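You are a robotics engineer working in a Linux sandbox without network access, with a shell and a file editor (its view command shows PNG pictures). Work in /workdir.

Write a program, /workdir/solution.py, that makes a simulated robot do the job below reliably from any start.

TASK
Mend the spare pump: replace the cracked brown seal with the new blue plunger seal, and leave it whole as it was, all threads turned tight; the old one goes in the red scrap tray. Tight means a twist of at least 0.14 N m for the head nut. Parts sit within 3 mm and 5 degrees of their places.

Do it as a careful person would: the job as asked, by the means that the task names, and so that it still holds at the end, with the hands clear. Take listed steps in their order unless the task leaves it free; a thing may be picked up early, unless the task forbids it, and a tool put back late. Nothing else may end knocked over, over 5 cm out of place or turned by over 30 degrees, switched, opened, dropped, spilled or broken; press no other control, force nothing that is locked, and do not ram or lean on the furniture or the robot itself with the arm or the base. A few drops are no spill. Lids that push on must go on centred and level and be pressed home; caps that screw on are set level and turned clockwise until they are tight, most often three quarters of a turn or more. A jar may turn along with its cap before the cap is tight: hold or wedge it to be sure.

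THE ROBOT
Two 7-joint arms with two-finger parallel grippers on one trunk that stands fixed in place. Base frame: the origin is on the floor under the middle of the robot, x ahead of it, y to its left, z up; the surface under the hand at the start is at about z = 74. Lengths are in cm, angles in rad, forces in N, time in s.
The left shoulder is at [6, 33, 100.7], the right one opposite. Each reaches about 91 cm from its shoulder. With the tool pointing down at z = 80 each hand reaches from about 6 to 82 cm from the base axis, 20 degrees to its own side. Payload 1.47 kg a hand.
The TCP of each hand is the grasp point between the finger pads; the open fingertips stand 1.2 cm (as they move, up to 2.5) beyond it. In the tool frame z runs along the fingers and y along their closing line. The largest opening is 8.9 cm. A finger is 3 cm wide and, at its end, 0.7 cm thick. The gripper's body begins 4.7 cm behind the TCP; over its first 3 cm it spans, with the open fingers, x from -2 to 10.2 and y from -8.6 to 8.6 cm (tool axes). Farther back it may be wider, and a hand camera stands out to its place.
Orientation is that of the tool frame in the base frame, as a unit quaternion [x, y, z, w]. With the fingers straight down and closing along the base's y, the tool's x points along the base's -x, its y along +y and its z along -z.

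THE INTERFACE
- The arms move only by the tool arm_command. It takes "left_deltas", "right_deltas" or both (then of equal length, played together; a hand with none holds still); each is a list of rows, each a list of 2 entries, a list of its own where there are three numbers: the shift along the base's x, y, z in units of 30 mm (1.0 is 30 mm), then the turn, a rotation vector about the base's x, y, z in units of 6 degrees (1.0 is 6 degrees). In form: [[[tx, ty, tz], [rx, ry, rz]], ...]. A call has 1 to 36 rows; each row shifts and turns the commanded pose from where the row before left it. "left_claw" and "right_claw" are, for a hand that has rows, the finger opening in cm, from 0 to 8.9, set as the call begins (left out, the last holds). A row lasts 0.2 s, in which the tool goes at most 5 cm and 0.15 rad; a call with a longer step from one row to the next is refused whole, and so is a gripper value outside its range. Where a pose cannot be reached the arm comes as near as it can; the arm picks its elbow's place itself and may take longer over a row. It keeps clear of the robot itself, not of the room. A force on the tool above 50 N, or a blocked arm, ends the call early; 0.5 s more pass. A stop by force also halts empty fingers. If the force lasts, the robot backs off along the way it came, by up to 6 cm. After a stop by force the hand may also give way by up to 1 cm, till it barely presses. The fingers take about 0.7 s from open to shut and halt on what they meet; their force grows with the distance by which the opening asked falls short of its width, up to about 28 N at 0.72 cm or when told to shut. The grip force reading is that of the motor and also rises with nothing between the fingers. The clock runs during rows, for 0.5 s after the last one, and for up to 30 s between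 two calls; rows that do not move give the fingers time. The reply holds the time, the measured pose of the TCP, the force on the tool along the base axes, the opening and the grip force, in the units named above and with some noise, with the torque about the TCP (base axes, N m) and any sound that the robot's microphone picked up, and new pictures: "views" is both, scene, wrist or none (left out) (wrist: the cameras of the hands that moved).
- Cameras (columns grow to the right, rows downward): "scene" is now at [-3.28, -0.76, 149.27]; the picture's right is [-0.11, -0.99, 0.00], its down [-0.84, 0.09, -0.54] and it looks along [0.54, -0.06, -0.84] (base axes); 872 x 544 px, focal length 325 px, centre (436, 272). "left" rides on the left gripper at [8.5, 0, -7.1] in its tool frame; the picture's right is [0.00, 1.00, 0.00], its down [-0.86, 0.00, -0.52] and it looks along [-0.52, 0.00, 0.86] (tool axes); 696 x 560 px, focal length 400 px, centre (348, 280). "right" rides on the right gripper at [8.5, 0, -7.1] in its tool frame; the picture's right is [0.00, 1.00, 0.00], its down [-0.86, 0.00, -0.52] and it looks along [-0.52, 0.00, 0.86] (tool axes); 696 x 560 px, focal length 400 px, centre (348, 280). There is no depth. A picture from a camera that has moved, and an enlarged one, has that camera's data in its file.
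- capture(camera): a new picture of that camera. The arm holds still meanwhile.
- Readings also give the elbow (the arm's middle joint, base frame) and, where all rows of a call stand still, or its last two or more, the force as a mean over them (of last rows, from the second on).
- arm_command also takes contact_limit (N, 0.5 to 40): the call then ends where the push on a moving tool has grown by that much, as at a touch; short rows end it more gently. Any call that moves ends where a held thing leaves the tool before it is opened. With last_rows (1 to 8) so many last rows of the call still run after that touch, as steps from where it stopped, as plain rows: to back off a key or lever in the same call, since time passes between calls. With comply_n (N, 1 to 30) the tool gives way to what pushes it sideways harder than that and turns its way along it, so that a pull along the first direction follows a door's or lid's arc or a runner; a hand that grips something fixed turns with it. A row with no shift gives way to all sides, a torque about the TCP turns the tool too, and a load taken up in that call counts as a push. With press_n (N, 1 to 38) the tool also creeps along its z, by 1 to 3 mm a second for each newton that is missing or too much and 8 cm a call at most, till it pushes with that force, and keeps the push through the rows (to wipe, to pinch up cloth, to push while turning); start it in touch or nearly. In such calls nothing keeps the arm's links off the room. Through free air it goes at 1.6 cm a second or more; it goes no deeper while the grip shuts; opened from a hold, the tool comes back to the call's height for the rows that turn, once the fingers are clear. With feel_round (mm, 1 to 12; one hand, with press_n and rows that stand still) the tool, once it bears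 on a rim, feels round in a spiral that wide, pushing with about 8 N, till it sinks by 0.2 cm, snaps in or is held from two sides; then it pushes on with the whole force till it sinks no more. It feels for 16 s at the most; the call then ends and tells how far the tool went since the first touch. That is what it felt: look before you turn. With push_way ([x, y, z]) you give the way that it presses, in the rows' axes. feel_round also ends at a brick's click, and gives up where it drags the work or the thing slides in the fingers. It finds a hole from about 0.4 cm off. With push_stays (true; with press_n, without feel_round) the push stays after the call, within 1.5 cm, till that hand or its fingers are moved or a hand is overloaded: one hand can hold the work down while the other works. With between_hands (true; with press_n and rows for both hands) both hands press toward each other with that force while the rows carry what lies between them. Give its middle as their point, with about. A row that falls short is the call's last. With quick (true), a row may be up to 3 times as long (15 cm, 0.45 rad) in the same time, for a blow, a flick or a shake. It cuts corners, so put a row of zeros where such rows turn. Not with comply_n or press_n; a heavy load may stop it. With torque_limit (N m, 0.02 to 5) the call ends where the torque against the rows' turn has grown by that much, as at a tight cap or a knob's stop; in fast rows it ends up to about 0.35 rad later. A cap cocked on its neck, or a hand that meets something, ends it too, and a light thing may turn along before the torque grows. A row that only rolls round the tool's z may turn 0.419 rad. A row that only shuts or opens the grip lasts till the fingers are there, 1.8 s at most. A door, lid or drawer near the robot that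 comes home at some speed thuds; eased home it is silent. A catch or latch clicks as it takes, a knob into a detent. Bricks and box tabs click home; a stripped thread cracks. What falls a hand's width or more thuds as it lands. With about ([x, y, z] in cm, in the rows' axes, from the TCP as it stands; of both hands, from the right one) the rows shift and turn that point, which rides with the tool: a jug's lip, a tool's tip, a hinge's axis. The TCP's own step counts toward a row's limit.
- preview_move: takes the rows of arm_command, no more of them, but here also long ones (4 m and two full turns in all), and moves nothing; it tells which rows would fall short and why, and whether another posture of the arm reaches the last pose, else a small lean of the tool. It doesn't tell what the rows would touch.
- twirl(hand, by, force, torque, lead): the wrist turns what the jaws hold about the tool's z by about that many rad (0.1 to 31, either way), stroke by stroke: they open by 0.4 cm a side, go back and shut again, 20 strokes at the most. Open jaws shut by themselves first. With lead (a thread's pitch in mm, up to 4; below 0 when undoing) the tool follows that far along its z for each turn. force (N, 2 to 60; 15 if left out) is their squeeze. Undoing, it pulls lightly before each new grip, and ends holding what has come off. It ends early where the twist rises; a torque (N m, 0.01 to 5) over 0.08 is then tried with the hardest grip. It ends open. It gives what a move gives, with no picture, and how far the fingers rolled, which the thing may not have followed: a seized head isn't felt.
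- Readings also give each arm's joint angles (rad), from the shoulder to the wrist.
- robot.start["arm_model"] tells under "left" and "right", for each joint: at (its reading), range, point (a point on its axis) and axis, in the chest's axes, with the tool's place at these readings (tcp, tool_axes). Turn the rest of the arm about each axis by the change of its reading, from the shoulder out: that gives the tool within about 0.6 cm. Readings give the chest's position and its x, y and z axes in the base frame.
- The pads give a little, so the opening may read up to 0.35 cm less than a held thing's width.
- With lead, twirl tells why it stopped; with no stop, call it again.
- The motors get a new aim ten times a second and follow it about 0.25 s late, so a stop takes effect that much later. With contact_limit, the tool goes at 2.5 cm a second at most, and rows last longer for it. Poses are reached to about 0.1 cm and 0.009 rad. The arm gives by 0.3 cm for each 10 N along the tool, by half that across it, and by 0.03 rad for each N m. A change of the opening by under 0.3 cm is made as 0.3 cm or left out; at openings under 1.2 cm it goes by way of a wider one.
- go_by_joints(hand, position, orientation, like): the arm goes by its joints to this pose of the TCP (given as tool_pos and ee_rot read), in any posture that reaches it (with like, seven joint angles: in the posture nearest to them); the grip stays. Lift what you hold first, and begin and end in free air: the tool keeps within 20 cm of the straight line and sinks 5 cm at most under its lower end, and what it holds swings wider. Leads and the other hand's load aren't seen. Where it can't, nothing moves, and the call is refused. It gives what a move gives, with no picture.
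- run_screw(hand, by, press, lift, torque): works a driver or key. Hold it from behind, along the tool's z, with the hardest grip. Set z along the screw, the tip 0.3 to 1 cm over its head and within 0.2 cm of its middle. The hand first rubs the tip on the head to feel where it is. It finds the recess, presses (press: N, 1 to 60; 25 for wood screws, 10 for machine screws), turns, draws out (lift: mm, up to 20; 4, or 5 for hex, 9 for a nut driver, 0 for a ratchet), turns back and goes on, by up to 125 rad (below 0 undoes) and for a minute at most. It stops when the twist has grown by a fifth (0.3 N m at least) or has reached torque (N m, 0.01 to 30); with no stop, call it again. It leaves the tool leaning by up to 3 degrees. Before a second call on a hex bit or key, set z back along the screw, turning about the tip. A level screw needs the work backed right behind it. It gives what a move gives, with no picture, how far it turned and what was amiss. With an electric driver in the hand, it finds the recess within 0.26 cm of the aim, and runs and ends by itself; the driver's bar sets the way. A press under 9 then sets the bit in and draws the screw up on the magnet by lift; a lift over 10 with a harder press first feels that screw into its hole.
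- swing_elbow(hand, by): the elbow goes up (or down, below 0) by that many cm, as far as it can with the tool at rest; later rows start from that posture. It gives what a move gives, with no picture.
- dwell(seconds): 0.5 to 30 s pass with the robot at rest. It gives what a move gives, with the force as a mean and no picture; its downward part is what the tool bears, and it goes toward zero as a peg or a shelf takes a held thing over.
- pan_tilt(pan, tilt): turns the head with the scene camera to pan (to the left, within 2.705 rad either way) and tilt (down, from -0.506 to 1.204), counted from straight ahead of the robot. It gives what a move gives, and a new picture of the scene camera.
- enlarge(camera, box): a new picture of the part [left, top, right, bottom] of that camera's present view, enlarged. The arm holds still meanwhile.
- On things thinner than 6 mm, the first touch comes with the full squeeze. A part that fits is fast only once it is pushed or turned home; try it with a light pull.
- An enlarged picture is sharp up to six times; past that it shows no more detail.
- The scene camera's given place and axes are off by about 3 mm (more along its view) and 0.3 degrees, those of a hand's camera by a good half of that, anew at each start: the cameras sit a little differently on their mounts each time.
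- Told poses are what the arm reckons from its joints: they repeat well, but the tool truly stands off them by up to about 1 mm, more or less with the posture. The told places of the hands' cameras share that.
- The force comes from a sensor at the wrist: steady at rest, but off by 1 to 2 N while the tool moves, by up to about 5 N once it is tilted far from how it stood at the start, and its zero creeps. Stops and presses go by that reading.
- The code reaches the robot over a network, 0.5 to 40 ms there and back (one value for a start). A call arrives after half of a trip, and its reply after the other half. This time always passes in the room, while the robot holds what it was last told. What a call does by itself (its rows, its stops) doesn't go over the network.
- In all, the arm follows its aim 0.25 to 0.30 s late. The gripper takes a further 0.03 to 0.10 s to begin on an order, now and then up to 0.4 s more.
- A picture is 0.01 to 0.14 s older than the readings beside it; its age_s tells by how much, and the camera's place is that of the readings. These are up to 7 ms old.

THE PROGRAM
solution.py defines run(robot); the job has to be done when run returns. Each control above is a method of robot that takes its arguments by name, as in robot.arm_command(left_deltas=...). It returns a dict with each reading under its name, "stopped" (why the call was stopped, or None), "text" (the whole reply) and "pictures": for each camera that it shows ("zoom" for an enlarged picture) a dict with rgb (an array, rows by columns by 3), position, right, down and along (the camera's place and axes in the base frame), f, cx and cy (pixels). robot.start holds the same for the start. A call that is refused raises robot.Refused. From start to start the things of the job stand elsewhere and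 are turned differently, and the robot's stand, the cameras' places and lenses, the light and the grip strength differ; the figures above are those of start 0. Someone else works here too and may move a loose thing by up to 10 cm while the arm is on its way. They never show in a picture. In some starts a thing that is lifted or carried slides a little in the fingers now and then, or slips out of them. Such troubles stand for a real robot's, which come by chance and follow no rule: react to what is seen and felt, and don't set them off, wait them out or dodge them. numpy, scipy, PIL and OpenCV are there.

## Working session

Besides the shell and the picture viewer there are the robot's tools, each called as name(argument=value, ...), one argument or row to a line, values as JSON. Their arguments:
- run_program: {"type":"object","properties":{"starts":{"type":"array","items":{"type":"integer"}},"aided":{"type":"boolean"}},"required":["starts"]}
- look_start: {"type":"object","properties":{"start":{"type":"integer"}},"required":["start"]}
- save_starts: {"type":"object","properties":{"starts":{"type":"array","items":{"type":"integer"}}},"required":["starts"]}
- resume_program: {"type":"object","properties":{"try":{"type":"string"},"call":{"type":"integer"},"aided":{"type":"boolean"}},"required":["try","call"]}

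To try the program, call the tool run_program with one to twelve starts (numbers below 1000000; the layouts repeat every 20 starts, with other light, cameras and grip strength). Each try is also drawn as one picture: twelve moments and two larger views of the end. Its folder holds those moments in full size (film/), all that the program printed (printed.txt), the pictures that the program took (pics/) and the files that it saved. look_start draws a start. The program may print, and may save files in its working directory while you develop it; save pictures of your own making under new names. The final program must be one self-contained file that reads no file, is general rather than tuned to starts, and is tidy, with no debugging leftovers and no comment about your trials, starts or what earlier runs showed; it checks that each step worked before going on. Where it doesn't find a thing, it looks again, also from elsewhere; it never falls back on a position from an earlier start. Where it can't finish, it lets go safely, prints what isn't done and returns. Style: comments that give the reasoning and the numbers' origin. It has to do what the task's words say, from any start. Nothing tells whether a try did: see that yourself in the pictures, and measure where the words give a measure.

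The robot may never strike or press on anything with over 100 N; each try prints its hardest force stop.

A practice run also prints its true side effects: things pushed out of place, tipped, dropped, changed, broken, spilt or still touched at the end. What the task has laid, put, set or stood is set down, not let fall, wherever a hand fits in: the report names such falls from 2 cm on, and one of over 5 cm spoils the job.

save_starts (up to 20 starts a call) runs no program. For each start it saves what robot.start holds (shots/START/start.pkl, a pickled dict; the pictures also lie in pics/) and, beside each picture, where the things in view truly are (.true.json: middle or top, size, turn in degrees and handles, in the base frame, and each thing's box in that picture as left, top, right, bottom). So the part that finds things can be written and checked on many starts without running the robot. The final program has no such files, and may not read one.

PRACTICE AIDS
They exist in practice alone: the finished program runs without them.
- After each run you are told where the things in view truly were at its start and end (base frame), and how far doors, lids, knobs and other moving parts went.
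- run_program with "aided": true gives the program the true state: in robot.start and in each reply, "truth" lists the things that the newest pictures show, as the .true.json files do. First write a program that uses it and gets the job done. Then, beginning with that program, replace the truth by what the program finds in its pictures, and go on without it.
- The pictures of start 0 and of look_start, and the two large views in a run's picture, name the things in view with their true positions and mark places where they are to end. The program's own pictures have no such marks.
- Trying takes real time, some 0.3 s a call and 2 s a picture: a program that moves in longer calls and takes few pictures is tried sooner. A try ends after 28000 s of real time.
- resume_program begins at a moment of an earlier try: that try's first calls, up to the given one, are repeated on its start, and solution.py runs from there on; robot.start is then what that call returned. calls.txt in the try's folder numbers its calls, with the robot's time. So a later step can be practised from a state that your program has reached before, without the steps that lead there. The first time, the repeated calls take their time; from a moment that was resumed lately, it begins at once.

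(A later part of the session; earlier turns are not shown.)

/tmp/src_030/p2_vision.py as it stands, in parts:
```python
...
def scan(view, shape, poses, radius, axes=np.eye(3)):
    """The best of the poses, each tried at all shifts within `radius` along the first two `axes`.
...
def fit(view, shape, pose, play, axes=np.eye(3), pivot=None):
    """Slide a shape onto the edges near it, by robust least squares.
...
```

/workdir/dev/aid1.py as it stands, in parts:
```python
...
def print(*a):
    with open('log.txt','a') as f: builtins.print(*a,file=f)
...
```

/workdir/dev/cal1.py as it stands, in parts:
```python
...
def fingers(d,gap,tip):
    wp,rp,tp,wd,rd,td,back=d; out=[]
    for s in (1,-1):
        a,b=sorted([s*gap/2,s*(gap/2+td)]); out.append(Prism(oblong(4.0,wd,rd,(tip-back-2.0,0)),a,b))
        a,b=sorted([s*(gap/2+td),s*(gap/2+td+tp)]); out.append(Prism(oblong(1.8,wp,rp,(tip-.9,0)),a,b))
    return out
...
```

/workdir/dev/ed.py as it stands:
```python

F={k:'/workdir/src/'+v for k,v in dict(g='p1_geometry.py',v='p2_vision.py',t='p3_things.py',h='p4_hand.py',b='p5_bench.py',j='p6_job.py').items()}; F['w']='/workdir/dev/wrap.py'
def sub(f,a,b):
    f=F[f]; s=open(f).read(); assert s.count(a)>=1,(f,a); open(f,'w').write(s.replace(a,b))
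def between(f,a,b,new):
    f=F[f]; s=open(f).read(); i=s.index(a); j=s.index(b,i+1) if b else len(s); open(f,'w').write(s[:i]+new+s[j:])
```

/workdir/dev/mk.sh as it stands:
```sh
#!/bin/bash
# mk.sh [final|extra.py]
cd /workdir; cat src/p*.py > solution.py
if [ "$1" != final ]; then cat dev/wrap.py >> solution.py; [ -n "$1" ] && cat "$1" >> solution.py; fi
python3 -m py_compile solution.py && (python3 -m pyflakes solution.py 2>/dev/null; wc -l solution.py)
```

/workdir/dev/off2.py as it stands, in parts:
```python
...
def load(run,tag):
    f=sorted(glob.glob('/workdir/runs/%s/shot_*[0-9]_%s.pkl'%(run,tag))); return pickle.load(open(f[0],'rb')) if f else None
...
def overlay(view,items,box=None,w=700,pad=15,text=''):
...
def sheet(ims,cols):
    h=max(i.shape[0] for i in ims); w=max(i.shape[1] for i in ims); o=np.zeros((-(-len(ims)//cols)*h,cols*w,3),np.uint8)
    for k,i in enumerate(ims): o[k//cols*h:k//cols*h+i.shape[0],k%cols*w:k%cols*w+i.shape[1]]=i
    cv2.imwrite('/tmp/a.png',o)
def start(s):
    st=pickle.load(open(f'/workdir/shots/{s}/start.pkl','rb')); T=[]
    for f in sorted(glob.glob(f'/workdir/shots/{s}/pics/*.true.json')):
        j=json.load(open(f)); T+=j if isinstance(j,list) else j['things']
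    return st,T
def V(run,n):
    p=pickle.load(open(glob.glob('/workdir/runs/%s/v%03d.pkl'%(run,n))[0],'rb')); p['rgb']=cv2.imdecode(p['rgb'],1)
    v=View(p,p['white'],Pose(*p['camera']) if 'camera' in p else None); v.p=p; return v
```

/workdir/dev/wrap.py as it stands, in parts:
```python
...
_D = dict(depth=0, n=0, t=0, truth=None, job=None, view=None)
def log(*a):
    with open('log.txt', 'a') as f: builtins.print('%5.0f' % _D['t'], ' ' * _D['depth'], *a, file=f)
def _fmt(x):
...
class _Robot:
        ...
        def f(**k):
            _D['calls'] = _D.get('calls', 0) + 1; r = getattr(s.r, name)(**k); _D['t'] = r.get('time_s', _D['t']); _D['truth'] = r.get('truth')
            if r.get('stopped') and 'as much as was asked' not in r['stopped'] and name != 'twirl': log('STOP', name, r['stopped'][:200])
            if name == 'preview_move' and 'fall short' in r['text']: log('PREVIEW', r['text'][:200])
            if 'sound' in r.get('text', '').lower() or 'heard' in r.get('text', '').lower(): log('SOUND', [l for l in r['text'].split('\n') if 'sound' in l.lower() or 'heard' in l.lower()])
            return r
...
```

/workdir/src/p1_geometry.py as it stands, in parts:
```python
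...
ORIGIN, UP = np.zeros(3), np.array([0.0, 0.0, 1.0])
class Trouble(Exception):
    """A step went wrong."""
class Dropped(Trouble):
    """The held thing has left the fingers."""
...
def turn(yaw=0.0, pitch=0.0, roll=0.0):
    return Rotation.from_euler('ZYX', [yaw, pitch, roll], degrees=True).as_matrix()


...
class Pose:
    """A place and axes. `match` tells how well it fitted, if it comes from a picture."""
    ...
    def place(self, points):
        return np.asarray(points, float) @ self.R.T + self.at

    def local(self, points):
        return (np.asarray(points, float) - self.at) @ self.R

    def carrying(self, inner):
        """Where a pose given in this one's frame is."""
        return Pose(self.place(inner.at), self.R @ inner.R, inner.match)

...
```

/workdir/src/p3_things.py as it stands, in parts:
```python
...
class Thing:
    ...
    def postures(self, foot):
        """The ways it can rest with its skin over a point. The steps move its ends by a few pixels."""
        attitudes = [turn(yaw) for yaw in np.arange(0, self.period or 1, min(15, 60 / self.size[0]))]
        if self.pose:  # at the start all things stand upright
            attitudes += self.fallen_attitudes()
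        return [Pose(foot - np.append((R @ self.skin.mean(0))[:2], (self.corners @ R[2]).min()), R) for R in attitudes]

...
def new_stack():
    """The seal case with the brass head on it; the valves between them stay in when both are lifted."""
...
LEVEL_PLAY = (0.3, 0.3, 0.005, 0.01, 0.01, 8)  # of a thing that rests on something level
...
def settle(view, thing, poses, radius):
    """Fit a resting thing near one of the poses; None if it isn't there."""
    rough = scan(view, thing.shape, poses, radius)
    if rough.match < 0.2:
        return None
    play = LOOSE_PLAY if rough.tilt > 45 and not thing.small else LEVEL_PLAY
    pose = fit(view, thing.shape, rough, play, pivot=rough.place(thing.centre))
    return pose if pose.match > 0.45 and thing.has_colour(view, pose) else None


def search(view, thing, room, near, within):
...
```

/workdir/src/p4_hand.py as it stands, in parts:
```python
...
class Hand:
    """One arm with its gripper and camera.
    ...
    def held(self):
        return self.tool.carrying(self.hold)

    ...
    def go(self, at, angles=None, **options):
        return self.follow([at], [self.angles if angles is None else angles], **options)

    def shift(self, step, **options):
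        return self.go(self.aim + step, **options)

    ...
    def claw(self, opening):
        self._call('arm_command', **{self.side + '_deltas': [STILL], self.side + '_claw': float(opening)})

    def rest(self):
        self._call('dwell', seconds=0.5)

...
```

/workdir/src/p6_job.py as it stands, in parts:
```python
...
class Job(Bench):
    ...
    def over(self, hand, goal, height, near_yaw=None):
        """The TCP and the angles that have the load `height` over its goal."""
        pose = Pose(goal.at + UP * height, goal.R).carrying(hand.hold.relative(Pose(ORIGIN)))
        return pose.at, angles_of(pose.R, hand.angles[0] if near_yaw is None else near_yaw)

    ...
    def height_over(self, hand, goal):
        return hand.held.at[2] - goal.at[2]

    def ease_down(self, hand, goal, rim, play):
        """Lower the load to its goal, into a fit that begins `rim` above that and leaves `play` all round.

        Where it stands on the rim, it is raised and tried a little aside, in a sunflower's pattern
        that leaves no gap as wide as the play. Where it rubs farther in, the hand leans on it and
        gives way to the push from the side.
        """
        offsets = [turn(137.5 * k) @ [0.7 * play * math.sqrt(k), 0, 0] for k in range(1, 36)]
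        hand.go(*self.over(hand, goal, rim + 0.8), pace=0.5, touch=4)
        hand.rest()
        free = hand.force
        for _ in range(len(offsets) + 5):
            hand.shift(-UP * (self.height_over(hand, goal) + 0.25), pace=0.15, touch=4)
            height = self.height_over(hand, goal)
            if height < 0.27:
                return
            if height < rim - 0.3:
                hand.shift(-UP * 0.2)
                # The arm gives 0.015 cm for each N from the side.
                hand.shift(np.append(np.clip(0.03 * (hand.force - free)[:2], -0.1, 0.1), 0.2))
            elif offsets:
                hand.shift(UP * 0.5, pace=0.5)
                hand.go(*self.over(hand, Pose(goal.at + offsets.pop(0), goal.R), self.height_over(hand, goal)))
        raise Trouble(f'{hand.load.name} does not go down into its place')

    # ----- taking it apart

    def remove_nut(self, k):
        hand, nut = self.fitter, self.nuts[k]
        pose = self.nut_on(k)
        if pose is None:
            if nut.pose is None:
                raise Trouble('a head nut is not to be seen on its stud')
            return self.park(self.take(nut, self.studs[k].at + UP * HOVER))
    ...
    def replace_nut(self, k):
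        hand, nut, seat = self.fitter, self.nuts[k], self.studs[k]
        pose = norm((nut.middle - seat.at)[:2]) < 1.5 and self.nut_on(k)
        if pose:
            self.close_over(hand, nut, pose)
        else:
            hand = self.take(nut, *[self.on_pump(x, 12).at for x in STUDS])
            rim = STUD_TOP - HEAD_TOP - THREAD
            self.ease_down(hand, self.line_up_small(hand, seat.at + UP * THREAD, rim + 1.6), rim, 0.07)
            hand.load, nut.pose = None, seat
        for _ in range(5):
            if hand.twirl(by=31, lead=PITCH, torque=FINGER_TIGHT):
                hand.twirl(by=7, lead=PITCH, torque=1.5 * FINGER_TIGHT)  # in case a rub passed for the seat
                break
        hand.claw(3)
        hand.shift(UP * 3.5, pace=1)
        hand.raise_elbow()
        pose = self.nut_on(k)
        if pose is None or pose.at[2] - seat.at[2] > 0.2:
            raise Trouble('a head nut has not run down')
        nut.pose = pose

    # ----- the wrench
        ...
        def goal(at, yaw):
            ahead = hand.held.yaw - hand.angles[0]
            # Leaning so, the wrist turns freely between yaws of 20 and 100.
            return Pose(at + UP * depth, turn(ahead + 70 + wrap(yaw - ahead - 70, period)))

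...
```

```bash
cd /workdir && grep -hE "see v[0-9]+ case" runs/03[02]*/log.txt | sed 's/  */ /g' | cut -c1-150; cat > /tmp/x.py <<'EOF'
exec(open('/workdir/dev/off2.py').read())
st=new_stack()
ims=[]
for n in (21,22,23,25):
    v=V('032_start8',n); p=Pose([51.5,21.0,74],turn(-90))
    st.pose=p
    r=scan(v,st.shape,st.postures(p.at),1.3); f=fit(v,st.shape,r,LEVEL_PLAY,pivot=r.place(st.centre))
    print(n,r.at,r.yaw,r.match,f.at,f.yaw,f.match)
    ims.append(overlay(v,[(st.shape,f)],box=0,w=600,text=str(n)))
sheet(ims,2)
EOF
python3 /tmp/x.py
```

```text
 533 see v20 case -> True P[56.58 38.79 73.98] y-43.5 t0.0 m0.86 ERR [ 0.08 -0.01 -0.02] yaw -0 tilt 0
 563 see v22 case -> True P[46.54 28.96 74. ] y-49.8 t0.0 m0.88 ERR [ 0.04 -0.04 0. ] yaw 0 tilt 0
 577 see v24 case -> True P[56.56 33.97 74.01] y-48.9 t0.0 m0.82 ERR [ 0.16 -0.03 0.01] yaw 0 tilt 0
 584 see v26 case -> True P[46.49 29.02 73.99] y-50.1 t0.0 m0.93 ERR [ 0.09 0.02 -0.01] yaw -0 tilt 0
 603 see v27 case -> False P[46.46 20.8 74. ] y-63.6 t0.0 m0.00 ERR [-2.74 -5. -0.5 ] yaw -8 tilt 90
 625 see v28 case 60 -> False P[46.46 20.8 74. ] y-63.6 t0.0 m0.00 ERR [-2.74 -5. -0.5 ] yaw -8 tilt 90
 634 see v30 case 60 -> True P[50.67 26.45 74. ] y-57.9 t0.0 m0.48 ERR [ 1.47 0.65 -0.5 ] yaw -2 tilt 90
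 642 see v31 case -> False P[50.67 26.45 74. ] y-57.9 t0.0 m0.48 ERR [ 1.47 0.65 -0.5 ] yaw -2 tilt 90
 658 see v32 case 60 -> False P[50.67 26.45 74. ] y-57.9 t0.0 m0.48 ERR [ 1.47 0.65 -0.5 ] yaw -2 tilt 90
 667 see v34 case 60 -> True P[50.64 26.49 74. ] y-58.0 t0.0 m0.45 ERR [ 1.44 0.69 -0.5 ] yaw -2 tilt 90
 674 see v35 case -> False P[50.64 26.49 74. ] y-58.0 t0.0 m0.45 ERR [ 1.44 0.69 -0.5 ] yaw -2 tilt 90
 691 see v36 case 60 -> False P[50.64 26.49 74. ] y-58.0 t0.0 m0.45 ERR [ 1.44 0.69 -0.5 ] yaw -2 tilt 90
 700 see v38 case 60 -> True P[50.63 26.49 74. ] y-58.0 t0.0 m0.46 ERR [ 1.43 0.69 -0.5 ] yaw -2 tilt 90
 706 see v39 case -> False P[50.63 26.49 74. ] y-58.0 t0.0 m0.46 ERR [ 1.43 0.69 -0.5 ] yaw -2 tilt 90
 722 see v40 case 60 -> False P[50.63 26.49 74. ] y-58.0 t0.0 m0.46 ERR [ 1.43 0.69 -0.5 ] yaw -2 tilt 90
 731 see v42 case 60 -> True P[50.64 26.49 74. ] y-58.0 t0.0 m0.45 ERR [ 1.44 0.69 -0.5 ] yaw -2 tilt 90
 738 see v43 case -> False P[50.64 26.49 74. ] y-58.0 t0.0 m0.45 ERR [ 1.44 0.69 -0.5 ] yaw -2 tilt 90
 754 see v44 case 60 -> False P[50.64 26.49 74. ] y-58.0 t0.0 m0.45 ERR [ 1.44 0.69 -0.5 ] yaw -2 tilt 90
 764 see v46 case 60 -> True P[50.63 26.49 74. ] y-58.0 t0.0 m0.45 ERR [ 1.43 0.69 -0.5 ] yaw -2 tilt 90
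 770 see v47 case -> False P[50.63 26.49 74. ] y-58.0 t0.0 m0.45 ERR [ 1.43 0.69 -0.5 ] yaw -2 tilt 90
 785 see v48 case 60 -> False P[50.63 26.49 74. ] y-58.0 t0.0 m0.45 ERR [ 1.43 0.69 -0.5 ] yaw -2 tilt 90
 794 see v50 case 60 -> True P[50.64 26.49 74. ] y-58.0 t0.0 m0.47 ERR [ 1.44 0.69 -0.5 ] yaw -2 tilt 90
 800 see v51 case -> False P[50.64 26.49 74. ] y-58.0 t0.0 m0.47 ERR [ 1.44 0.69 -0.5 ] yaw -2 tilt 90
 816 see v52 case 60 -> False P[50.64 26.49 74. ] y-58.0 t0.0 m0.47 ERR [ 1.44 0.69 -0.5 ] yaw -2 tilt 90
 826 see v54 case 60 -> True P[50.63 26.49 74. ] y-58.0 t0.0 m0.46 ERR [ 1.43 0.69 -0.5 ] yaw -2 tilt 90
 832 see v55 case -> False P[50.63 26.49 74. ] y-58.0 t0.0 m0.46 ERR [ 1.43 0.69 -0.5 ] yaw -2 tilt 90
 849 see v56 case 60 -> False P[50.63 26.49 74. ] y-58.0 t0.0 m0.46 ERR [ 1.43 0.69 -0.5 ] yaw -2 tilt 90
 858 see v58 case 60 -> True P[50.64 26.49 74. ] y-58.0 t0.0 m0.46 ERR [ 1.44 0.69 -0.5 ] yaw -2 tilt 90
 865 see v59 case -> False P[50.64 26.49 74. ] y-58.0 t0.0 m0.46 ERR [ 1.44 0.69 -0.5 ] yaw -2 tilt 90
 882 see v60 case 60 -> False P[50.64 26.49 74. ] y-58.0 t0.0 m0.46 ERR [ 1.44 0.69 -0.5 ] yaw -2 tilt 90
 891 see v62 case 60 -> True P[50.63 26.49 74. ] y-58.0 t0.0 m0.45 ERR [ 1.43 0.69 -0.5 ] yaw -2 tilt 90
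 898 see v63 case -> False P[50.63 26.49 74. ] y-58.0 t0.0 m0.45 ERR [ 1.43 0.69 -0.5 ] yaw -2 tilt 90
 916 see v64 case 60 -> False P[50.63 26.49 74. ] y-58.0 t0.0 m0.45 ERR [ 1.43 0.69 -0.5 ] yaw -2 tilt 90
 926 see v66 case 60 -> True P[50.63 26.49 74. ] y-58.0 t0.0 m0.46 ERR [ 1.43 0.69 -0.5 ] yaw -2 tilt 90
 932 see v67 case -> False P[50.63 26.49 74. ] y-58.0 t0.0 m0.46 ERR [ 1.43 0.69 -0.5 ] yaw -2 tilt 90
 950 see v68 case 60 -> False P[50.63 26.49 74. ] y-58.0 t0.0 m0.46 ERR [ 1.43 0.69 -0.5 ] yaw -2 tilt 90
 959 see v70 case 60 -> True P[50.64 26.49 74. ] y-58.0 t0.0 m0.45 ERR [ 1.44 0.69 -0.5 ] yaw -2 tilt 90
 966 see v71 case -> False P[50.64 26.49 74. ] y-58.0 t0.0 m0.45 ERR [ 1.44 0.69 -0.5 ] yaw -2 tilt 90
 982 see v72 case 60 -> False P[50.64 26.49 74. ] y-58.0 t0.0 m0.45 ERR [ 1.44 0.69 -0.5 ] yaw -2 tilt 90
 992 see v74 case 60 -> True P[50.63 26.49 74. ] y-58.0 t0.0 m0.46 ERR [ 1.43 0.69 -0.5 ] yaw -2 tilt 90
 998 see v75 case -> False P[50.63 26.49 74. ] y-58.0 t0.0 m0.46 ERR [ 1.43 0.69 -0.5 ] yaw -2 tilt 90
 1014 see v76 case 60 -> False P[50.63 26.49 74. ] y-58.0 t0.0 m0.46 ERR [ 1.43 0.69 -0.5 ] yaw -2 tilt 90
 1023 see v78 case 60 -> True P[50.63 26.49 74. ] y-58.0 t0.0 m0.45 ERR [ 1.43 0.69 -0.5 ] yaw -2 tilt 90
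 1029 see v79 case -> False P[50.63 26.49 74. ] y-58.0 t0.0 m0.45 ERR [ 1.43 0.69 -0.5 ] yaw -2 tilt 90
 1043 see v80 case 60 -> False P[50.63 26.49 74. ] y-58.0 t0.0 m0.45 ERR [ 1.43 0.69 -0.5 ] yaw -2 tilt 90
 1051 see v82 case 60 -> True P[50.64 26.49 74. ] y-58.0 t0.0 m0.46 ERR [ 1.44 0.69 -0.5 ] yaw -2 tilt 90
 1058 see v83 case -> False P[50.64 26.49 74. ] y-58.0 t0.0 m0.46 ERR [ 1.44 0.69 -0.5 ] yaw -2 tilt 90
 1075 see v84 case 60 -> False P[50.64 26.49 74. ] y-58.0 t0.0 m0.46 ERR [ 1.44 0.69 -0.5 ] yaw -2 tilt 90
 1085 see v86 case 60 -> True P[50.63 26.49 74. ] y-58.0 t0.0 m0.45 ERR [ 1.43 0.69 -0.5 ] yaw -2 tilt 90
 1092 see v87 case -> False P[50.63 26.49 74. ] y-58.0 t0.0 m0.45 ERR [ 1.43 0.69 -0.5 ] yaw -2 tilt 90
 1112 see v88 case 60 -> False P[50.63 26.49 74. ] y-58.0 t0.0 m0.45 ERR [ 1.43 0.69 -0.5 ] yaw -2 tilt 90
 1122 see v90 case 60 -> True P[50.64 26.49 74. ] y-58.0 t0.0 m0.45 ERR [ 1.44 0.69 -0.5 ] yaw -2 tilt 90
 1129 see v91 case -> False P[50.64 26.49 74. ] y-58.0 t0.0 m0.45 ERR [ 1.44 0.69 -0.5 ] yaw -2 tilt 90
 1148 see v92 case 60 -> False P[50.64 26.49 74. ] y-58.0 t0.0 m0.45 ERR [ 1.44 0.69 -0.5 ] yaw -2 tilt 90
 1159 see v94 case 60 -> True P[50.67 26.43 74. ] y-58.0 t0.0 m0.47 ERR [ 1.47 0.63 -0.5 ] yaw -2 tilt 90
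 1168 see v95 case -> False P[50.67 26.43 74. ] y-58.0 t0.0 m0.47 ERR [ 1.47 0.63 -0.5 ] yaw -2 tilt 90
 1187 see v96 case 60 -> False P[50.67 26.43 74. ] y-58.0 t0.0 m0.47 ERR [ 1.47 0.63 -0.5 ] yaw -2 tilt 90
 1197 see v98 case 60 -> True P[50.63 26.49 74. ] y-58.0 t0.0 m0.46 ERR [ 1.43 0.69 -0.5 ] yaw -2 tilt 90
 1204 see v99 case -> False P[50.63 26.49 74. ] y-58.0 t0.0 m0.46 ERR [ 1.43 0.69 -0.5 ] yaw -2 tilt 90
 1223 see v100 case 60 -> False P[50.63 26.49 74. ] y-58.0 t0.0 m0.46 ERR [ 1.43 0.69 -0.5 ] yaw -2 tilt 90
 1233 see v102 case 60 -> True P[50.67 26.44 74. ] y-58.0 t0.0 m0.48 ERR [ 1.47 0.64 -0.5 ] yaw -2 tilt 90
 1240 see v103 case -> False P[50.67 26.44 74. ] y-58.0 t0.0 m0.48 ERR [ 1.47 0.64 -0.5 ] yaw -2 tilt 90
 1259 see v104 case 60 -> False P[50.67 26.44 74. ] y-58.0 t0.0 m0.48 ERR [ 1.47 0.64 -0.5 ] yaw -2 tilt 90
 1269 see v106 case 60 -> True P[50.63 26.49 74. ] y-58.0 t0.0 m0.45 ERR [ 1.43 0.69 -0.5 ] yaw -2 tilt 90
 1276 see v107 case -> False P[50.63 26.49 74. ] y-58.0 t0.0 m0.45 ERR [ 1.43 0.69 -0.5 ] yaw -2 tilt 90
 1296 see v108 case 60 -> False P[50.63 26.49 74. ] y-58.0 t0.0 m0.45 ERR [ 1.43 0.69 -0.5 ] yaw -2 tilt 90
 1306 see v110 case 60 -> True P[50.63 26.49 74. ] y-58.0 t0.0 m0.46 ERR [ 1.43 0.69 -0.5 ] yaw -2 tilt 90
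 1313 see v111 case -> False P[50.63 26.49 74. ] y-58.0 t0.0 m0.46 ERR [ 1.43 0.69 -0.5 ] yaw -2 tilt 90
 1333 see v112 case 60 -> False P[50.63 26.49 74. ] y-58.0 t0.0 m0.46 ERR [ 1.43 0.69 -0.5 ] yaw -2 tilt 90
 1343 see v114 case 60 -> True P[50.63 26.49 74. ] y-58.0 t0.0 m0.46 ERR [ 1.43 0.69 -0.5 ] yaw -2 tilt 90
 1350 see v115 case -> False P[50.63 26.49 74. ] y-58.0 t0.0 m0.46 ERR [ 1.43 0.69 -0.5 ] yaw -2 tilt 90
 1370 see v116 case 60 -> False P[50.63 26.49 74. ] y-58.0 t0.0 m0.46 ERR [ 1.43 0.69 -0.5 ] yaw -2 tilt 90
 1381 see v118 case 60 -> True P[50.63 26.49 74. ] y-57.9 t0.0 m0.46 ERR [ 1.43 0.69 -0.5 ] yaw -2 tilt 90
 1387 see v119 case -> False P[50.63 26.49 74. ] y-57.9 t0.0 m0.46 ERR [ 1.43 0.69 -0.5 ] yaw -2 tilt 90
 1407 see v120 case 60 -> False P[50.63 26.49 74. ] y-57.9 t0.0 m0.46 ERR [ 1.43 0.69 -0.5 ] yaw -2 tilt 90
 1418 see v122 case 60 -> True P[50.63 26.49 74. ] y-58.0 t0.0 m0.46 ERR [ 1.43 0.69 -0.5 ] yaw -2 tilt 90
 536 see v21 case -> True P[46.48 28.94 73.99] y-50.1 t0.0 m0.87 ERR [ 0.08 0.04 -0.01] yaw -0 tilt 0
 534 see v20 case -> True P[51.46 28.95 73.98] y-70.1 t0.0 m0.85 ERR [ 0.06 -0.05 -0.02] yaw -0 tilt 0
 535 see v21 case -> True P[51.51 24.01 74. ] y-50.3 t0.0 m0.79 ERR [ 0.01 0.01 -0. ] yaw -0 tilt 0
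 554 see v22 case -> True P[51.65 22.07 74. ] y-52.2 t0.0 m0.58 ERR [-0.05 0.17 -0. ] yaw -0 tilt 0
 571 see v23 case -> True P[51.61 22.03 74. ] y-52.6 t0.0 m0.58 ERR [-0.09 0.13 -0. ] yaw -1 tilt 0
 542 see v20 case -> True P[61.56 21.04 73.99] y-90.0 t0.0 m0.87 ERR [ 0.06 0.04 -0.01] yaw -0 tilt 0
 544 see v20 case -> True P[46.4 25.92 73.99] y-90.2 t0.0 m0.88 ERR [ 0. -0.08 -0.01] yaw -0 tilt 0
 541 see v20 case -> True P[46.63 25.81 74.01] y-90.9 t0.0 m0.85 ERR [ 0.03 -0.09 0.01] yaw 0 tilt 0
 541 see v21 case -> False P[51.45 21.01 74.05] y-89.8 t0.4 m0.91 ERR [-0.05 0.03 0.05] yaw 0 tilt 0
 558 see v22 case 60 -> True P[51.46 21.11 74. ] y-89.9 t0.0 m0.70 ERR [-0.04 0.11 -0. ] yaw 0 tilt 0
 564 see v23 case -> True P[51.53 21.03 74. ] y-91.0 t0.0 m0.45 ERR [ 0.03 0.03 -0. ] yaw -1 tilt 0
 744 see v25 case -> True P[51.54 21.03 73.99] y-90.0 t0.0 m0.85 ERR [-0.06 0.03 -0.01] yaw 0 tilt 0
21 [51.6 21.  74. ] 88.23529411764707 0.4078851614311283 [51.53 21.01 74.  ] 89.17582682361912 0.4155629139072848
22 [51.5 21.  74. ] 88.23529411764707 0.5394569013621314 [51.46 21.01 74.  ] 90.0511016677469 0.6884498480243161
23 [51.6 21.  74. ] 88.23529411764707 0.4142468189051705 [51.53 21.03 74.  ] 89.0226838243836 0.4520098441345365
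25 [51.66 21.05 74.  ] 88.23529411764707 0.4397772152960416 [51.54 21.03 73.99] 90.04121355411084 0.8417021276595744
```

View /tmp/a.png

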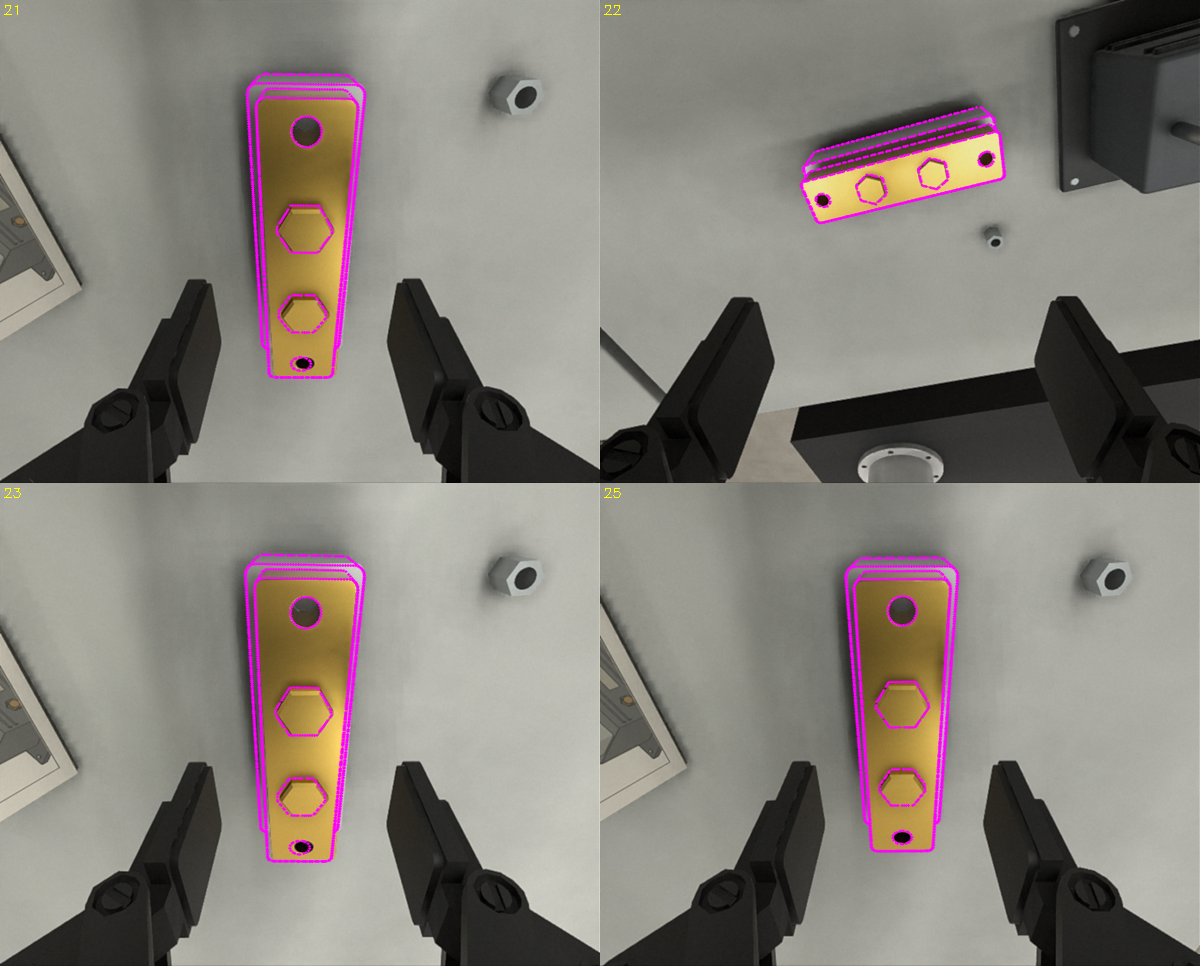

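```bash
cd /workdir && cat > /tmp/e.py <<'EOF'
exec(open('/workdir/dev/ed.py').read())
sub('t',"""    if rough.match < 0.2:
        return None
    play =""","""    if rough.match < 0.2:
        return None
    if not thing.small:  # from close by, a degree moves its ends by several pixels
        middle = rough.place(thing.centre)
        turned = [Pose(middle, turn(step) @ rough.R).carrying(Pose(-thing.centre)) for step in np.arange(-3, 3.1, 0.5)]
        rough = scan(view, thing.shape, turned, 0.35)
    play =""")
between('j','    def ease_down','    # ----- taking it apart','''    def ease_down(self, hand, goal, rim, play):
        """Lower the load to its goal, into a fit that begins `rim` above that and leaves `play` all round.

        Where it stands on the rim, it is raised and tried a little aside, in a sunflower's pattern
        that leaves no gap as wide as the play. Where it rubs farther in, the hand leans on it and
        gives way to the push from the side.
        """
        offsets = [turn(137.5 * k) @ [0.7 * play * math.sqrt(k), 0, 0] for k in range(1, 61)]
        hand.go(*self.over(hand, goal, rim + 0.8), pace=0.5, touch=4)
        hand.rest()
        free, rubs = hand.force, 0
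        while offsets and rubs < 6:
            hand.shift(-UP * (self.height_over(hand, goal) + 0.25), pace=0.15, touch=4)
            height = self.height_over(hand, goal)
            # What stays just short of its goal is there, and has slid down in the fingers.
            if height < 0.27 or (rubs >= 3 and height < min(1, rim - 0.3)):
                return
            if height < rim - 0.3:
                rubs += 1
                hand.shift(-UP * 0.2)
                # The arm gives 0.015 cm for each N from the side.
                hand.shift(np.append(np.clip(0.03 * (hand.force - free)[:2], -0.1, 0.1), 0.2))
            else:
                hand.shift(UP * 0.5, pace=0.5)
                hand.go(*self.over(hand, Pose(goal.at + offsets.pop(0), goal.R), self.height_over(hand, goal)))
        raise Trouble(f'{hand.load.name} does not go down into its place')

''')
sub('j',"""        if pose is None or pose.at[2] - seat.at[2] > 0.2:
            raise Trouble('a head nut has not run down')
        nut.pose = pose
""","""        if pose is None or pose.at[2] - seat.at[2] > 0.3:
            raise Trouble('a head nut has not run down')
        nut.pose = Pose(seat.at, pose.R)
""")
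EOF
python3 /tmp/e.py && cat > /tmp/x.py <<'EOF'
exec(open('/workdir/dev/off2.py').read())
st=new_stack()
for n in (21,22,23,25):
    v=V('032_start8',n); p=Pose([51.5,21.0,74],turn(-90))
    st.pose=p; t=time.time()
    f=settle(v,st,st.postures(p.at),1.3)
    print(n,f.at,f.yaw,f.match,time.time()-t)
EOF
python3 /tmp/x.py
```

```text
21 [51.42 20.99 73.99] 90.26341712230845 0.8527708850289496 3.0455410480499268
22 [51.46 21.01 74.  ] 90.05141371831996 0.6884498480243161 0.7772910594940186
23 [51.43 20.99 73.98] 90.12585282760222 0.8385245901639344 3.429617404937744
25 [51.54 21.03 73.99] 90.04161922930777 0.8459574468085106 2.9816782474517822
```

```bash
cd /workdir && cat > dev/drop.py <<'EOF'

# practice drops: open the fingers somewhere along a carry
import random
DROP = dict(nut=0.6, brown=0.7, blue=0.7, wrench=0.0, case=0.0); MAXD = dict(nut=3, brown=1, blue=1, wrench=1, case=1); SPAN = dict(nut=30, brown=40, blue=40, wrench=90, case=30)
_S = dict(load=None, left=None, rng=None, n={})
_f1 = Hand.follow
def _fd(self, points, angles, **k):
    if _S['rng'] is None: _S['rng'] = random.Random(float(np.asarray(self.robot.start['pictures'].get('scene', {'position': [0]})['position']).sum()) + globals().get('SEED', 0))
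    if self.load is None:
        if _S['load'] and _S['load'][0] is self: _S['load'] = None
        return _f1(self, points, angles, **k)
    key = _fmt(self.load)
    if _S['load'] != (self, self.load):
        _S['load'] = (self, self.load)
        _S['left'] = _S['rng'].uniform(3, SPAN[key]) if _S['rng'].random() < DROP[key] and _S['n'].get(key, 0) < MAXD[key] else None
    if _S['left'] is not None and 'tip' not in k:
        P, A = np.vstack([self.aim, points]), np.vstack([self.angles, angles])
        d = np.cumsum([0, *norm(np.diff(P, axis=0), axis=1) + 1e-6])
        if d[-1] > _S['left'] and not (k.get('touch') and P[-1, 2] < P[0, 2]):
            n = np.searchsorted(d, _S['left']); cut = lambda X: np.vstack([X[1:n], [np.interp(_S['left'], d, c) for c in X.T]])
            _f1(self, cut(P), cut(A), **k)
            _S['left'] = None; _S['n'][key] = _S['n'].get(key, 0) + 1
            log('@@ DROP', key, 'pump-local', _D['job'].pump.pose.local(self.held.at))
            self.claw(self.opening + 1.0); self.rest(); self.claw(self.load.squeeze)
            raise Dropped(f'{self.load.name} was let go')
        _S['left'] = max(_S['left'] - d[-1], 0.5)
    return _f1(self, points, angles, **k)
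Hand.follow = _fd
EOF
dev/mk.sh dev/drop.py
```

```text
1731 solution.py
```

run_program(
  starts=[3,7,9,10],
  aided=true,
)

```text
start 3: the program ran to its end; ended at 741 s after 279 calls; force stops 0; side effects: pump seal worn on the floor; pump seal worn was dropped, not set down; picture: runs/033_start3/film.png
truly, at the start (base frame, cm): blue plunger seal middle [50.8, 8.1, 74.5], turned 165.0 degrees; seal case middle [61.5, 15.0, 83.4], turned -90.0 degrees; brass pump head middle [61.5, 15.0, 86.2], turned -90.0 degrees; head nut middle [61.5, 20.6, 87.8], turned -90.0 degrees; head nut middle [61.5, 9.4, 87.8], turned -90.0 degrees; red scrap tray top [46.0, -21.0, 74.4], turned -90.0 degrees; tee socket wrench middle [62.0, -18.0, 79.5], turned -90.0 degrees; red scrap tray middle [46.0, -21.0, 75.3], turned -90.0 degrees
truly, at the end (base frame, cm): blue plunger seal middle [61.5, 17.1, 82.3], turned -90.0 degrees; blue plunger seal middle [50.8, 8.1, 74.5], turned 165.0 degrees; seal case middle [61.5, 36.0, 75.6], turned -87.0 degrees; brass pump head middle [61.5, 36.0, 78.4], turned -87.0 degrees; head nut middle [52.5, 29.9, 74.8], turned -64.0 degrees; head nut middle [46.5, 14.9, 74.8], turned -64.0 degrees; red scrap tray top [46.0, -21.0, 74.4], turned -90.0 degrees
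Stopped, as the brown seal is nowhere to be seen. Not done: scrapping the brown seal, fitting the blue seal, putting the head back, running the first nut down, running the second nut down, tightening the first nut, tightening the second nut, putting the wrench back.

start 7: the program ran to its end; ended at 290 s after 93 calls; force stops 0; side effects: none; picture: runs/033_start7/film.png
truly, at the start (base frame, cm): blue plunger seal middle [35.7, -8.6, 74.5], turned -90.0 degrees; seal case middle [46.5, 10.0, 83.4], turned -90.0 degrees; brass pump head middle [46.5, 10.0, 86.2], turned -90.0 degrees; head nut middle [46.5, 15.6, 87.8], turned -90.0 degrees; head nut middle [46.5, 4.4, 87.8], turned -90.0 degrees; red scrap tray top [31.8, -21.3, 74.4], turned -129.0 degrees; tee socket wrench middle [47.0, -23.0, 79.5], turned -90.0 degrees; red scrap tray middle [31.8, -21.3, 75.3], turned -129.0 degrees
truly, at the end (base frame, cm): blue plunger seal middle [35.7, -8.6, 74.5], turned -90.0 degrees; seal case middle [46.5, 10.0, 83.4], turned -90.0 degrees; brass pump head middle [46.5, 10.0, 86.2], turned -90.0 degrees; head nut middle [46.5, 36.6, 74.6], turned -17.0 degrees; head nut middle [46.5, 4.4, 87.8], turned -90.0 degrees; red scrap tray top [31.8, -21.3, 74.4], turned -129.0 degrees; tee socket wrench middle [47.0, -23.0, 79.5], turned -90.0 degrees; red scrap tray middle [31.8, -21.3, 75.3], turned -129.0 degrees
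Stopped, as there is no room to take a head nut. Not done: undoing the first nut, undoing the second nut, lifting the head off, finding the brown seal, scrapping the brown seal, fitting the blue seal, putting the head back, running the first nut down, running the second nut down, tightening the first nut, tightening the second nut, putting the wrench back.

start 9: the program ran to its end; ended at 312 s after 100 calls; force stops 0; side effects: none; picture: runs/033_start9/film.png
truly, at the start (base frame, cm): blue plunger seal middle [43.7, -8.1, 74.5], turned -177.0 degrees; seal case middle [61.5, 10.0, 83.4], turned -90.0 degrees; brass pump head middle [61.5, 10.0, 86.2], turned -90.0 degrees; head nut middle [61.5, 15.6, 87.8], turned -90.0 degrees; head nut middle [61.5, 4.4, 87.8], turned -90.0 degrees; red scrap tray top [45.6, -19.3, 74.4], turned -146.0 degrees; red scrap tray middle [45.6, -19.3, 75.3], turned -146.0 degrees; tee socket wrench middle [62.0, -23.0, 79.5], turned -90.0 degrees
truly, at the end (base frame, cm): blue plunger seal middle [43.7, -8.1, 74.5], turned -177.0 degrees; seal case middle [61.5, 10.0, 83.4], turned -90.0 degrees; brass pump head middle [61.5, 10.0, 86.2], turned -90.0 degrees; head nut middle [72.0, 28.0, 74.6], turned -55.0 degrees; head nut middle [61.5, 4.4, 87.8], turned -90.0 degrees; red scrap tray top [45.6, -19.3, 74.4], turned -146.0 degrees
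Stopped, as there is no room to take a head nut. Not done: undoing the first nut, undoing the second nut, lifting the head off, finding the brown seal, scrapping the brown seal, fitting the blue seal, putting the head back, running the first nut down, running the second nut down, tightening the first nut, tightening the second nut, putting the wrench back.

start 10: the program ran to its end; ended at 548 s after 184 calls; force stops 0; side effects: pump seal worn is still touched; picture: runs/033_start10/film.png
truly, at the start (base frame, cm): blue plunger seal middle [33.9, 3.3, 74.5], turned -145.0 degrees; seal case middle [46.5, 15.0, 83.4], turned -90.0 degrees; brass pump head middle [46.5, 15.0, 86.2], turned -90.0 degrees; head nut middle [46.5, 20.6, 87.8], turned -90.0 degrees; head nut middle [46.5, 9.4, 87.8], turned -90.0 degrees; red scrap tray top [29.2, -13.2, 74.4], turned 33.0 degrees; tee socket wrench middle [47.0, -18.0, 79.5], turned -90.0 degrees; pump leaflet middle [69.3, 5.9, 87.3], turned -107.0 degrees; red scrap tray middle [29.2, -13.2, 75.3], turned 33.0 degrees
truly, at the end (base frame, cm): blue plunger seal middle [46.5, 17.1, 82.3], turned -90.0 degrees; blue plunger seal middle [33.9, 3.3, 74.5], turned -145.0 degrees; seal case middle [46.4, 36.0, 75.6], turned -86.0 degrees; brass pump head middle [46.4, 36.0, 78.4], turned -86.0 degrees; head nut middle [37.5, 29.9, 74.8], turned -65.0 degrees; head nut middle [34.6, 11.9, 74.8], turned -77.0 degrees; cracked brown seal middle [25.4, 45.6, 107.8], turned -12.0 degrees; red scrap tray top [29.2, -13.2, 74.4], turned 33.0 degrees; tee socket wrench middle [47.0, -18.0, 79.5], turned -90.0 degrees
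Stopped, as the fingers did not shut on the brown seal. Not done: scrapping the brown seal, fitting the blue seal, putting the head back, running the first nut down, running the second nut down, tightening the first nut, tightening the second nut, putting the wrench back.
```

```bash
cd /workdir && for s in 3 10; do echo "--- $s"; awk '/@@/{f=1} f' runs/033_start$s/log.txt | grep -v "raise_elbow\|twirl\|> park\|> take\|> pick" | sed 's/  */ /g; s/-> None//' | cut -c1-175 | head -60; done
```

```text
--- 3
 461 @@ DROP brown pump-local [ 2.05 -4.7 13.58]
 462 SOUND ['heard: thud']
 463 SOUND ['heard: thud, thud, thud, thud']
 465 !! scrap_old_seal Dropped('the brown seal was let go')
 465 > regroup the brown seal was let go
 465 > scrap_old_seal
 465 best_grip brown (L R)  
 465 > hunt brown
 474 see v13 brown 60 -> False P[56.82 12.83 74.65] y-90.1 t0.0 m0.00 ERR [-22.38 -54.37 74.2 ] yaw 0 tilt 90
 480 see v15 brown 60 -> True P[82.64 6.74 81.2 ] y-0.4 t0.0 m0.55 (no truth)
 480 best_grip brown (L R)  
 480 !! pick Trouble('there is no room to take the brown seal')
 480 > regroup there is no room to take the brown seal
 480 > scrap_old_seal
 480 best_grip brown (L R)  
 480 > hunt brown
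 486 see v16 brown 60 -> False P[82.64 6.74 81.2 ] y-0.4 t0.0 m0.55 (no truth)
 493 see v18 brown 60 -> False P[82.64 6.74 81.2 ] y-0.4 t0.0 m0.55 (no truth)
 493 see v17 brown 60 -> False P[82.64 6.74 81.2 ] y-0.4 t0.0 m0.55 (no truth)
 499 see v19 brown 60 -> False P[82.64 6.74 81.2 ] y-0.4 t0.0 m0.55 (no truth)
 511 see v20 brown 60 -> False P[82.64 6.74 81.2 ] y-0.4 t0.0 m0.55 (no truth)
 522 see v21 brown 60 -> False P[82.64 6.74 81.2 ] y-0.4 t0.0 m0.55 (no truth)
 532 see v22 brown 60 -> False P[82.64 6.74 81.2 ] y-0.4 t0.0 m0.55 (no truth)
 543 see v23 brown 60 -> False P[82.64 6.74 81.2 ] y-0.4 t0.0 m0.55 (no truth)
 545 see v24 brown 60 -> False P[82.64 6.74 81.2 ] y-0.4 t0.0 m0.55 (no truth)
 548 see v25 brown 60 -> False P[82.64 6.74 81.2 ] y-0.4 t0.0 m0.55 (no truth)
 560 see v26 brown 60 -> False P[82.64 6.74 81.2 ] y-0.4 t0.0 m0.55 (no truth)
 560 !! hunt Trouble('the brown seal is nowhere to be seen')
 560 > regroup the brown seal is nowhere to be seen
 563 > scrap_old_seal
 563 best_grip brown (L R)  
 563 > hunt brown
 574 see v27 brown 60 -> False P[82.64 6.74 81.2 ] y-0.4 t0.0 m0.55 (no truth)
 580 see v29 brown 60 -> False P[82.64 6.74 81.2 ] y-0.4 t0.0 m0.55 (no truth)
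 580 see v28 brown 60 -> False P[82.64 6.74 81.2 ] y-0.4 t0.0 m0.55 (no truth)
 587 see v30 brown 60 -> False P[82.64 6.74 81.2 ] y-0.4 t0.0 m0.55 (no truth)
 598 see v31 brown 60 -> False P[82.64 6.74 81.2 ] y-0.4 t0.0 m0.55 (no truth)
 609 see v32 brown 60 -> False P[82.64 6.74 81.2 ] y-0.4 t0.0 m0.55 (no truth)
 619 see v33 brown 60 -> False P[82.64 6.74 81.2 ] y-0.4 t0.0 m0.55 (no truth)
 630 see v34 brown 60 -> False P[82.64 6.74 81.2 ] y-0.4 t0.0 m0.55 (no truth)
 633 see v35 brown 60 -> False P[82.64 6.74 81.2 ] y-0.4 t0.0 m0.55 (no truth)
 636 see v36 brown 60 -> False P[82.64 6.74 81.2 ] y-0.4 t0.0 m0.55 (no truth)
 648 see v37 brown 60 -> False P[82.64 6.74 81.2 ] y-0.4 t0.0 m0.55 (no truth)
 648 !! hunt Trouble('the brown seal is nowhere to be seen')
 648 > regroup the brown seal is nowhere to be seen
 651 > scrap_old_seal
 651 best_grip brown (L R)  
 651 > hunt brown
 662 see v38 brown 60 -> False P[82.64 6.74 81.2 ] y-0.4 t0.0 m0.55 (no truth)
 668 see v40 brown 60 -> False P[82.64 6.74 81.2 ] y-0.4 t0.0 m0.55 (no truth)
 668 see v39 brown 60 -> False P[82.64 6.74 81.2 ] y-0.4 t0.0 m0.55 (no truth)
 675 see v41 brown 60 -> False P[82.64 6.74 81.2 ] y-0.4 t0.0 m0.55 (no truth)
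 687 see v42 brown 60 -> False P[82.64 6.74 81.2 ] y-0.4 t0.0 m0.55 (no truth)
 698 see v43 brown 60 -> False P[82.64 6.74 81.2 ] y-0.4 t0.0 m0.55 (no truth)
 708 see v44 brown 60 -> False P[82.64 6.74 81.2 ] y-0.4 t0.0 m0.55 (no truth)
 719 see v45 brown 60 -> False P[82.64 6.74 81.2 ] y-0.4 t0.0 m0.55 (no truth)
 721 see v46 brown 60 -> False P[82.64 6.74 81.2 ] y-0.4 t0.0 m0.55 (no truth)
 724 see v47 brown 60 -> False P[82.64 6.74 81.2 ] y-0.4 t0.0 m0.55 (no truth)
 736 see v48 brown 60 -> False P[82.64 6.74 81.2 ] y-0.4 t0.0 m0.55 (no truth)
 736 !! hunt Trouble('the brown seal is nowhere to be seen')
--- 10
 394 @@ DROP nut pump-local [ 3.46 -11.74 4.18]
 397 !! set_down Dropped('a head nut was let go')
 397 > regroup a head nut was let go
 397 > remove_nut 1
 406 nut_on 1  
 406 best_grip nut (L R) -> (L ([34.77 11.44 74.8 ] 1.31 5.60 0 0 0.00) [34.77 11.44 76.75] [5.6 0. 0. ]) 
 410 see v11 nut -> True P[34.68 11.36 74. ] y36.5 t0.0 m0.84 ERR [-0.02 -0.04 -0. ] yaw 0 tilt 0
 410 best_grip nut (L R) -> (L ([34.68 11.36 74.8 ] 1.31 366.49 0 0 0.00) [34.68 11.36 76.75] [6.49 0. 0. ]) 
 415 . L to [34.68 11.36 76.75] is [34.65 11.4 76.83] [ 6.5 -0.1 0. ] F [0. 0.1 0.2] tw 0.01 
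 416 shut_on L nut [34.68 11.36 74.8 ] 1.31  hold P[-0.04 -0. 2.82] y150.0 t0.3 m0.84 open 1.32 ERR [-0.03 -0. -0. ] yaw 0 tilt 0
 418 . L to [34.67 11.37 78.26] is [34.66 11.38 78.37] [ 6.5 -0.1 0.1] F [ 0.3 0.1 -0.2] tw 0.01 
 418 > set_down L [34.51 11.89 74. ] [13.48 -0.08 0. ]
 425 . L to [34.47 11.88 76.22] is [34.48 11.93 76.82] [13.5 -0.1 -0.1] F [0.2 0. 0.2] tw -0.01 TOUCH
 428 == step 4 call 89
 428 > remove_stack
 433 stack_on_pump -> P[46.51 14.88 81.75] y-90.0 t0.5 m0.91 
 440 . L to [46.51 14.88 84.84] is [46.49 14.85 84.81] [89.9 0. 0. ] F [0.1 0.2 0.3] tw 0.01 
 442 shut_on L case [46.49 14.9 84.35] 4.20  hold P[-0.02 -0. 3.07] y-0.0 t0.6 m0.91 open 4.20 ERR [-0.03 -0.1 -0.05] yaw -0 tilt 0
 446 . L to [46.51 14.87 93.13] is [46.5 14.92 93.11] [89.9 0.1 0. ] F [ 0.2 0. -10.6] tw 0.00 
 446 > set_down L [46.51 35.89 74. ] [94.08 0.06 0. ]
 453 . L to [46.52 35.84 76.53] is [46.47 35.83 77.01] [94.1 0.1 0.1] F [-0.5 0. -8.3] tw -0.04 TOUCH
 456 == step 5 call 108
 456 > find_old_seal
 462 seal_on v13 brown 2.10 -> P[46.45 12.83 81.8 ] y-86.7 t0.0 m0.57 
 462 == step 6 call 114
 462 > scrap_old_seal
 466 seal_on v14 brown 2.10 -> P[46.45 12.84 81.8 ] y-86.6 t0.0 m0.56 
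 471 . L to [46.45 12.84 84.55] is [46.43 12.83 84.59] [60. -0.1 -0.1] F [0.1 0.1 0.4] tw 0.01 
 472 shut_on L brown [46.45 12.84 82.35] 2.15  hold P[-0.01 0. 2.78] y-33.3 t0.2 m0.56 open 2.11 ERR [-0.05 -0.06 -0.05] yaw 0 tilt 0
 474 . L to [46.45 12.84 87.46] is [46.41 12.85 87.51] [60. -0.1 -0.1] F [0.1 0.2 0. ] tw 0.00 
 478 @@ DROP brown pump-local [13.98 -7.86 11.2 ]
 481 !! scrap_old_seal Dropped('the brown seal was let go')
 481 > regroup the brown seal was let go
 481 > scrap_old_seal
 481 best_grip brown (L R) -> (L ([38.65 0.92 74.55] 2.15 3.43 0 -0.70 1.85) [37.95 0.88 76.75] [3.43 0. 0. ]) 
 487 see v15 brown -> True P[38.59 0.95 74. ] y1.0 t0.0 m0.81 ERR [-0.11 -0.05 0.05] yaw -0 tilt 0
 487 best_grip brown (L R) -> (L ([38.59 0.95 74.55] 2.15 0.99 0 -0.70 1.85) [37.89 0.94 76.75] [0.99 0. 0. ]) 
 494 . L to [37.89 0.94 76.75] is [37.9 0.93 76.77] [ 1. 0.1 -0. ] F [0.2 0. 0.4] tw 0.01 
 495 !! shut_on Trouble('the fingers did not shut on the brown seal')
 495 > regroup the fingers did not shut on the brown seal
 498 > scrap_old_seal
 498 best_grip brown (L R) -> (L ([38.59 0.95 74.55] 2.15 0.99 0 -0.70 1.85) [37.89 0.94 76.75] [0.99 0. 0. ]) 
 503 see v16 brown -> True P[38.54 0.94 74. ] y-1.4 t0.0 m0.76 ERR [-0.06 0.04 0.05] yaw 0 tilt 0
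 503 best_grip brown (L R) -> (L ([38.54 0.94 74.55] 2.15 -1.37 0 -0.70 1.85) [37.84 0.96 76.75] [-1.37 0. 0. ]) 
 509 . L to [37.84 0.96 76.75] is [37.85 0.93 76.75] [-1.4 0. 0. ] F [0.2 0. 0.3] tw 0.00 
 510 !! shut_on Trouble('the fingers did not shut on the brown seal')
 510 > regroup the fingers did not shut on the brown seal
 513 > scrap_old_seal
 513 best_grip brown (L R) -> (L ([38.54 0.94 74.55] 2.15 -1.37 0 -0.70 1.85) [37.84 0.96 76.75] [-1.37 0. 0. ]) 
 518 see v17 brown -> True P[38.56 0.89 74. ] y-2.7 t0.0 m0.78 ERR [-0.04 -0.01 0.05] yaw 0 tilt 0
 518 best_grip brown (L R) -> (L ([38.56 0.89 74.55] 2.15 -2.72 0 -0.70 1.85) [37.86 0.92 76.75] [-2.72 0. 0. ]) 
 524 . L to [37.86 0.92 76.75] is [37.89 0.93 76.73] [-2.7 0. 0. ] F [0.2 0.1 0.4] tw 0.01 
 526 !! shut_on Trouble('the fingers did not shut on the brown seal')
 526 > regroup the fingers did not shut on the brown seal
 528 > scrap_old_seal
 528 best_grip brown (L R) -> (L ([38.56 0.89 74.55] 2.15 -2.72 0 -0.70 1.85) [37.86 0.92 76.75] [-2.72 0. 0. ]) 
 534 see v18 brown -> True P[38.57 0.93 74. ] y-1.8 t0.0 m0.79 ERR [-0.13 0.03 0.05] yaw 0 tilt 0
 534 best_grip brown (L R) -> (L ([38.57 0.93 74.55] 2.15 -1.80 0 -0.70 1.85) [37.87 0.95 76.75] [-1.8 0. 0. ]) 
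 541 . L to [37.87 0.95 76.75] is [37.88 0.95 76.8 ] [-1.9 0. 0. ] F [0.5 0.1 0.3] tw 0.01 
 542 !! shut_on Trouble('the fingers did not shut on the brown seal')
```

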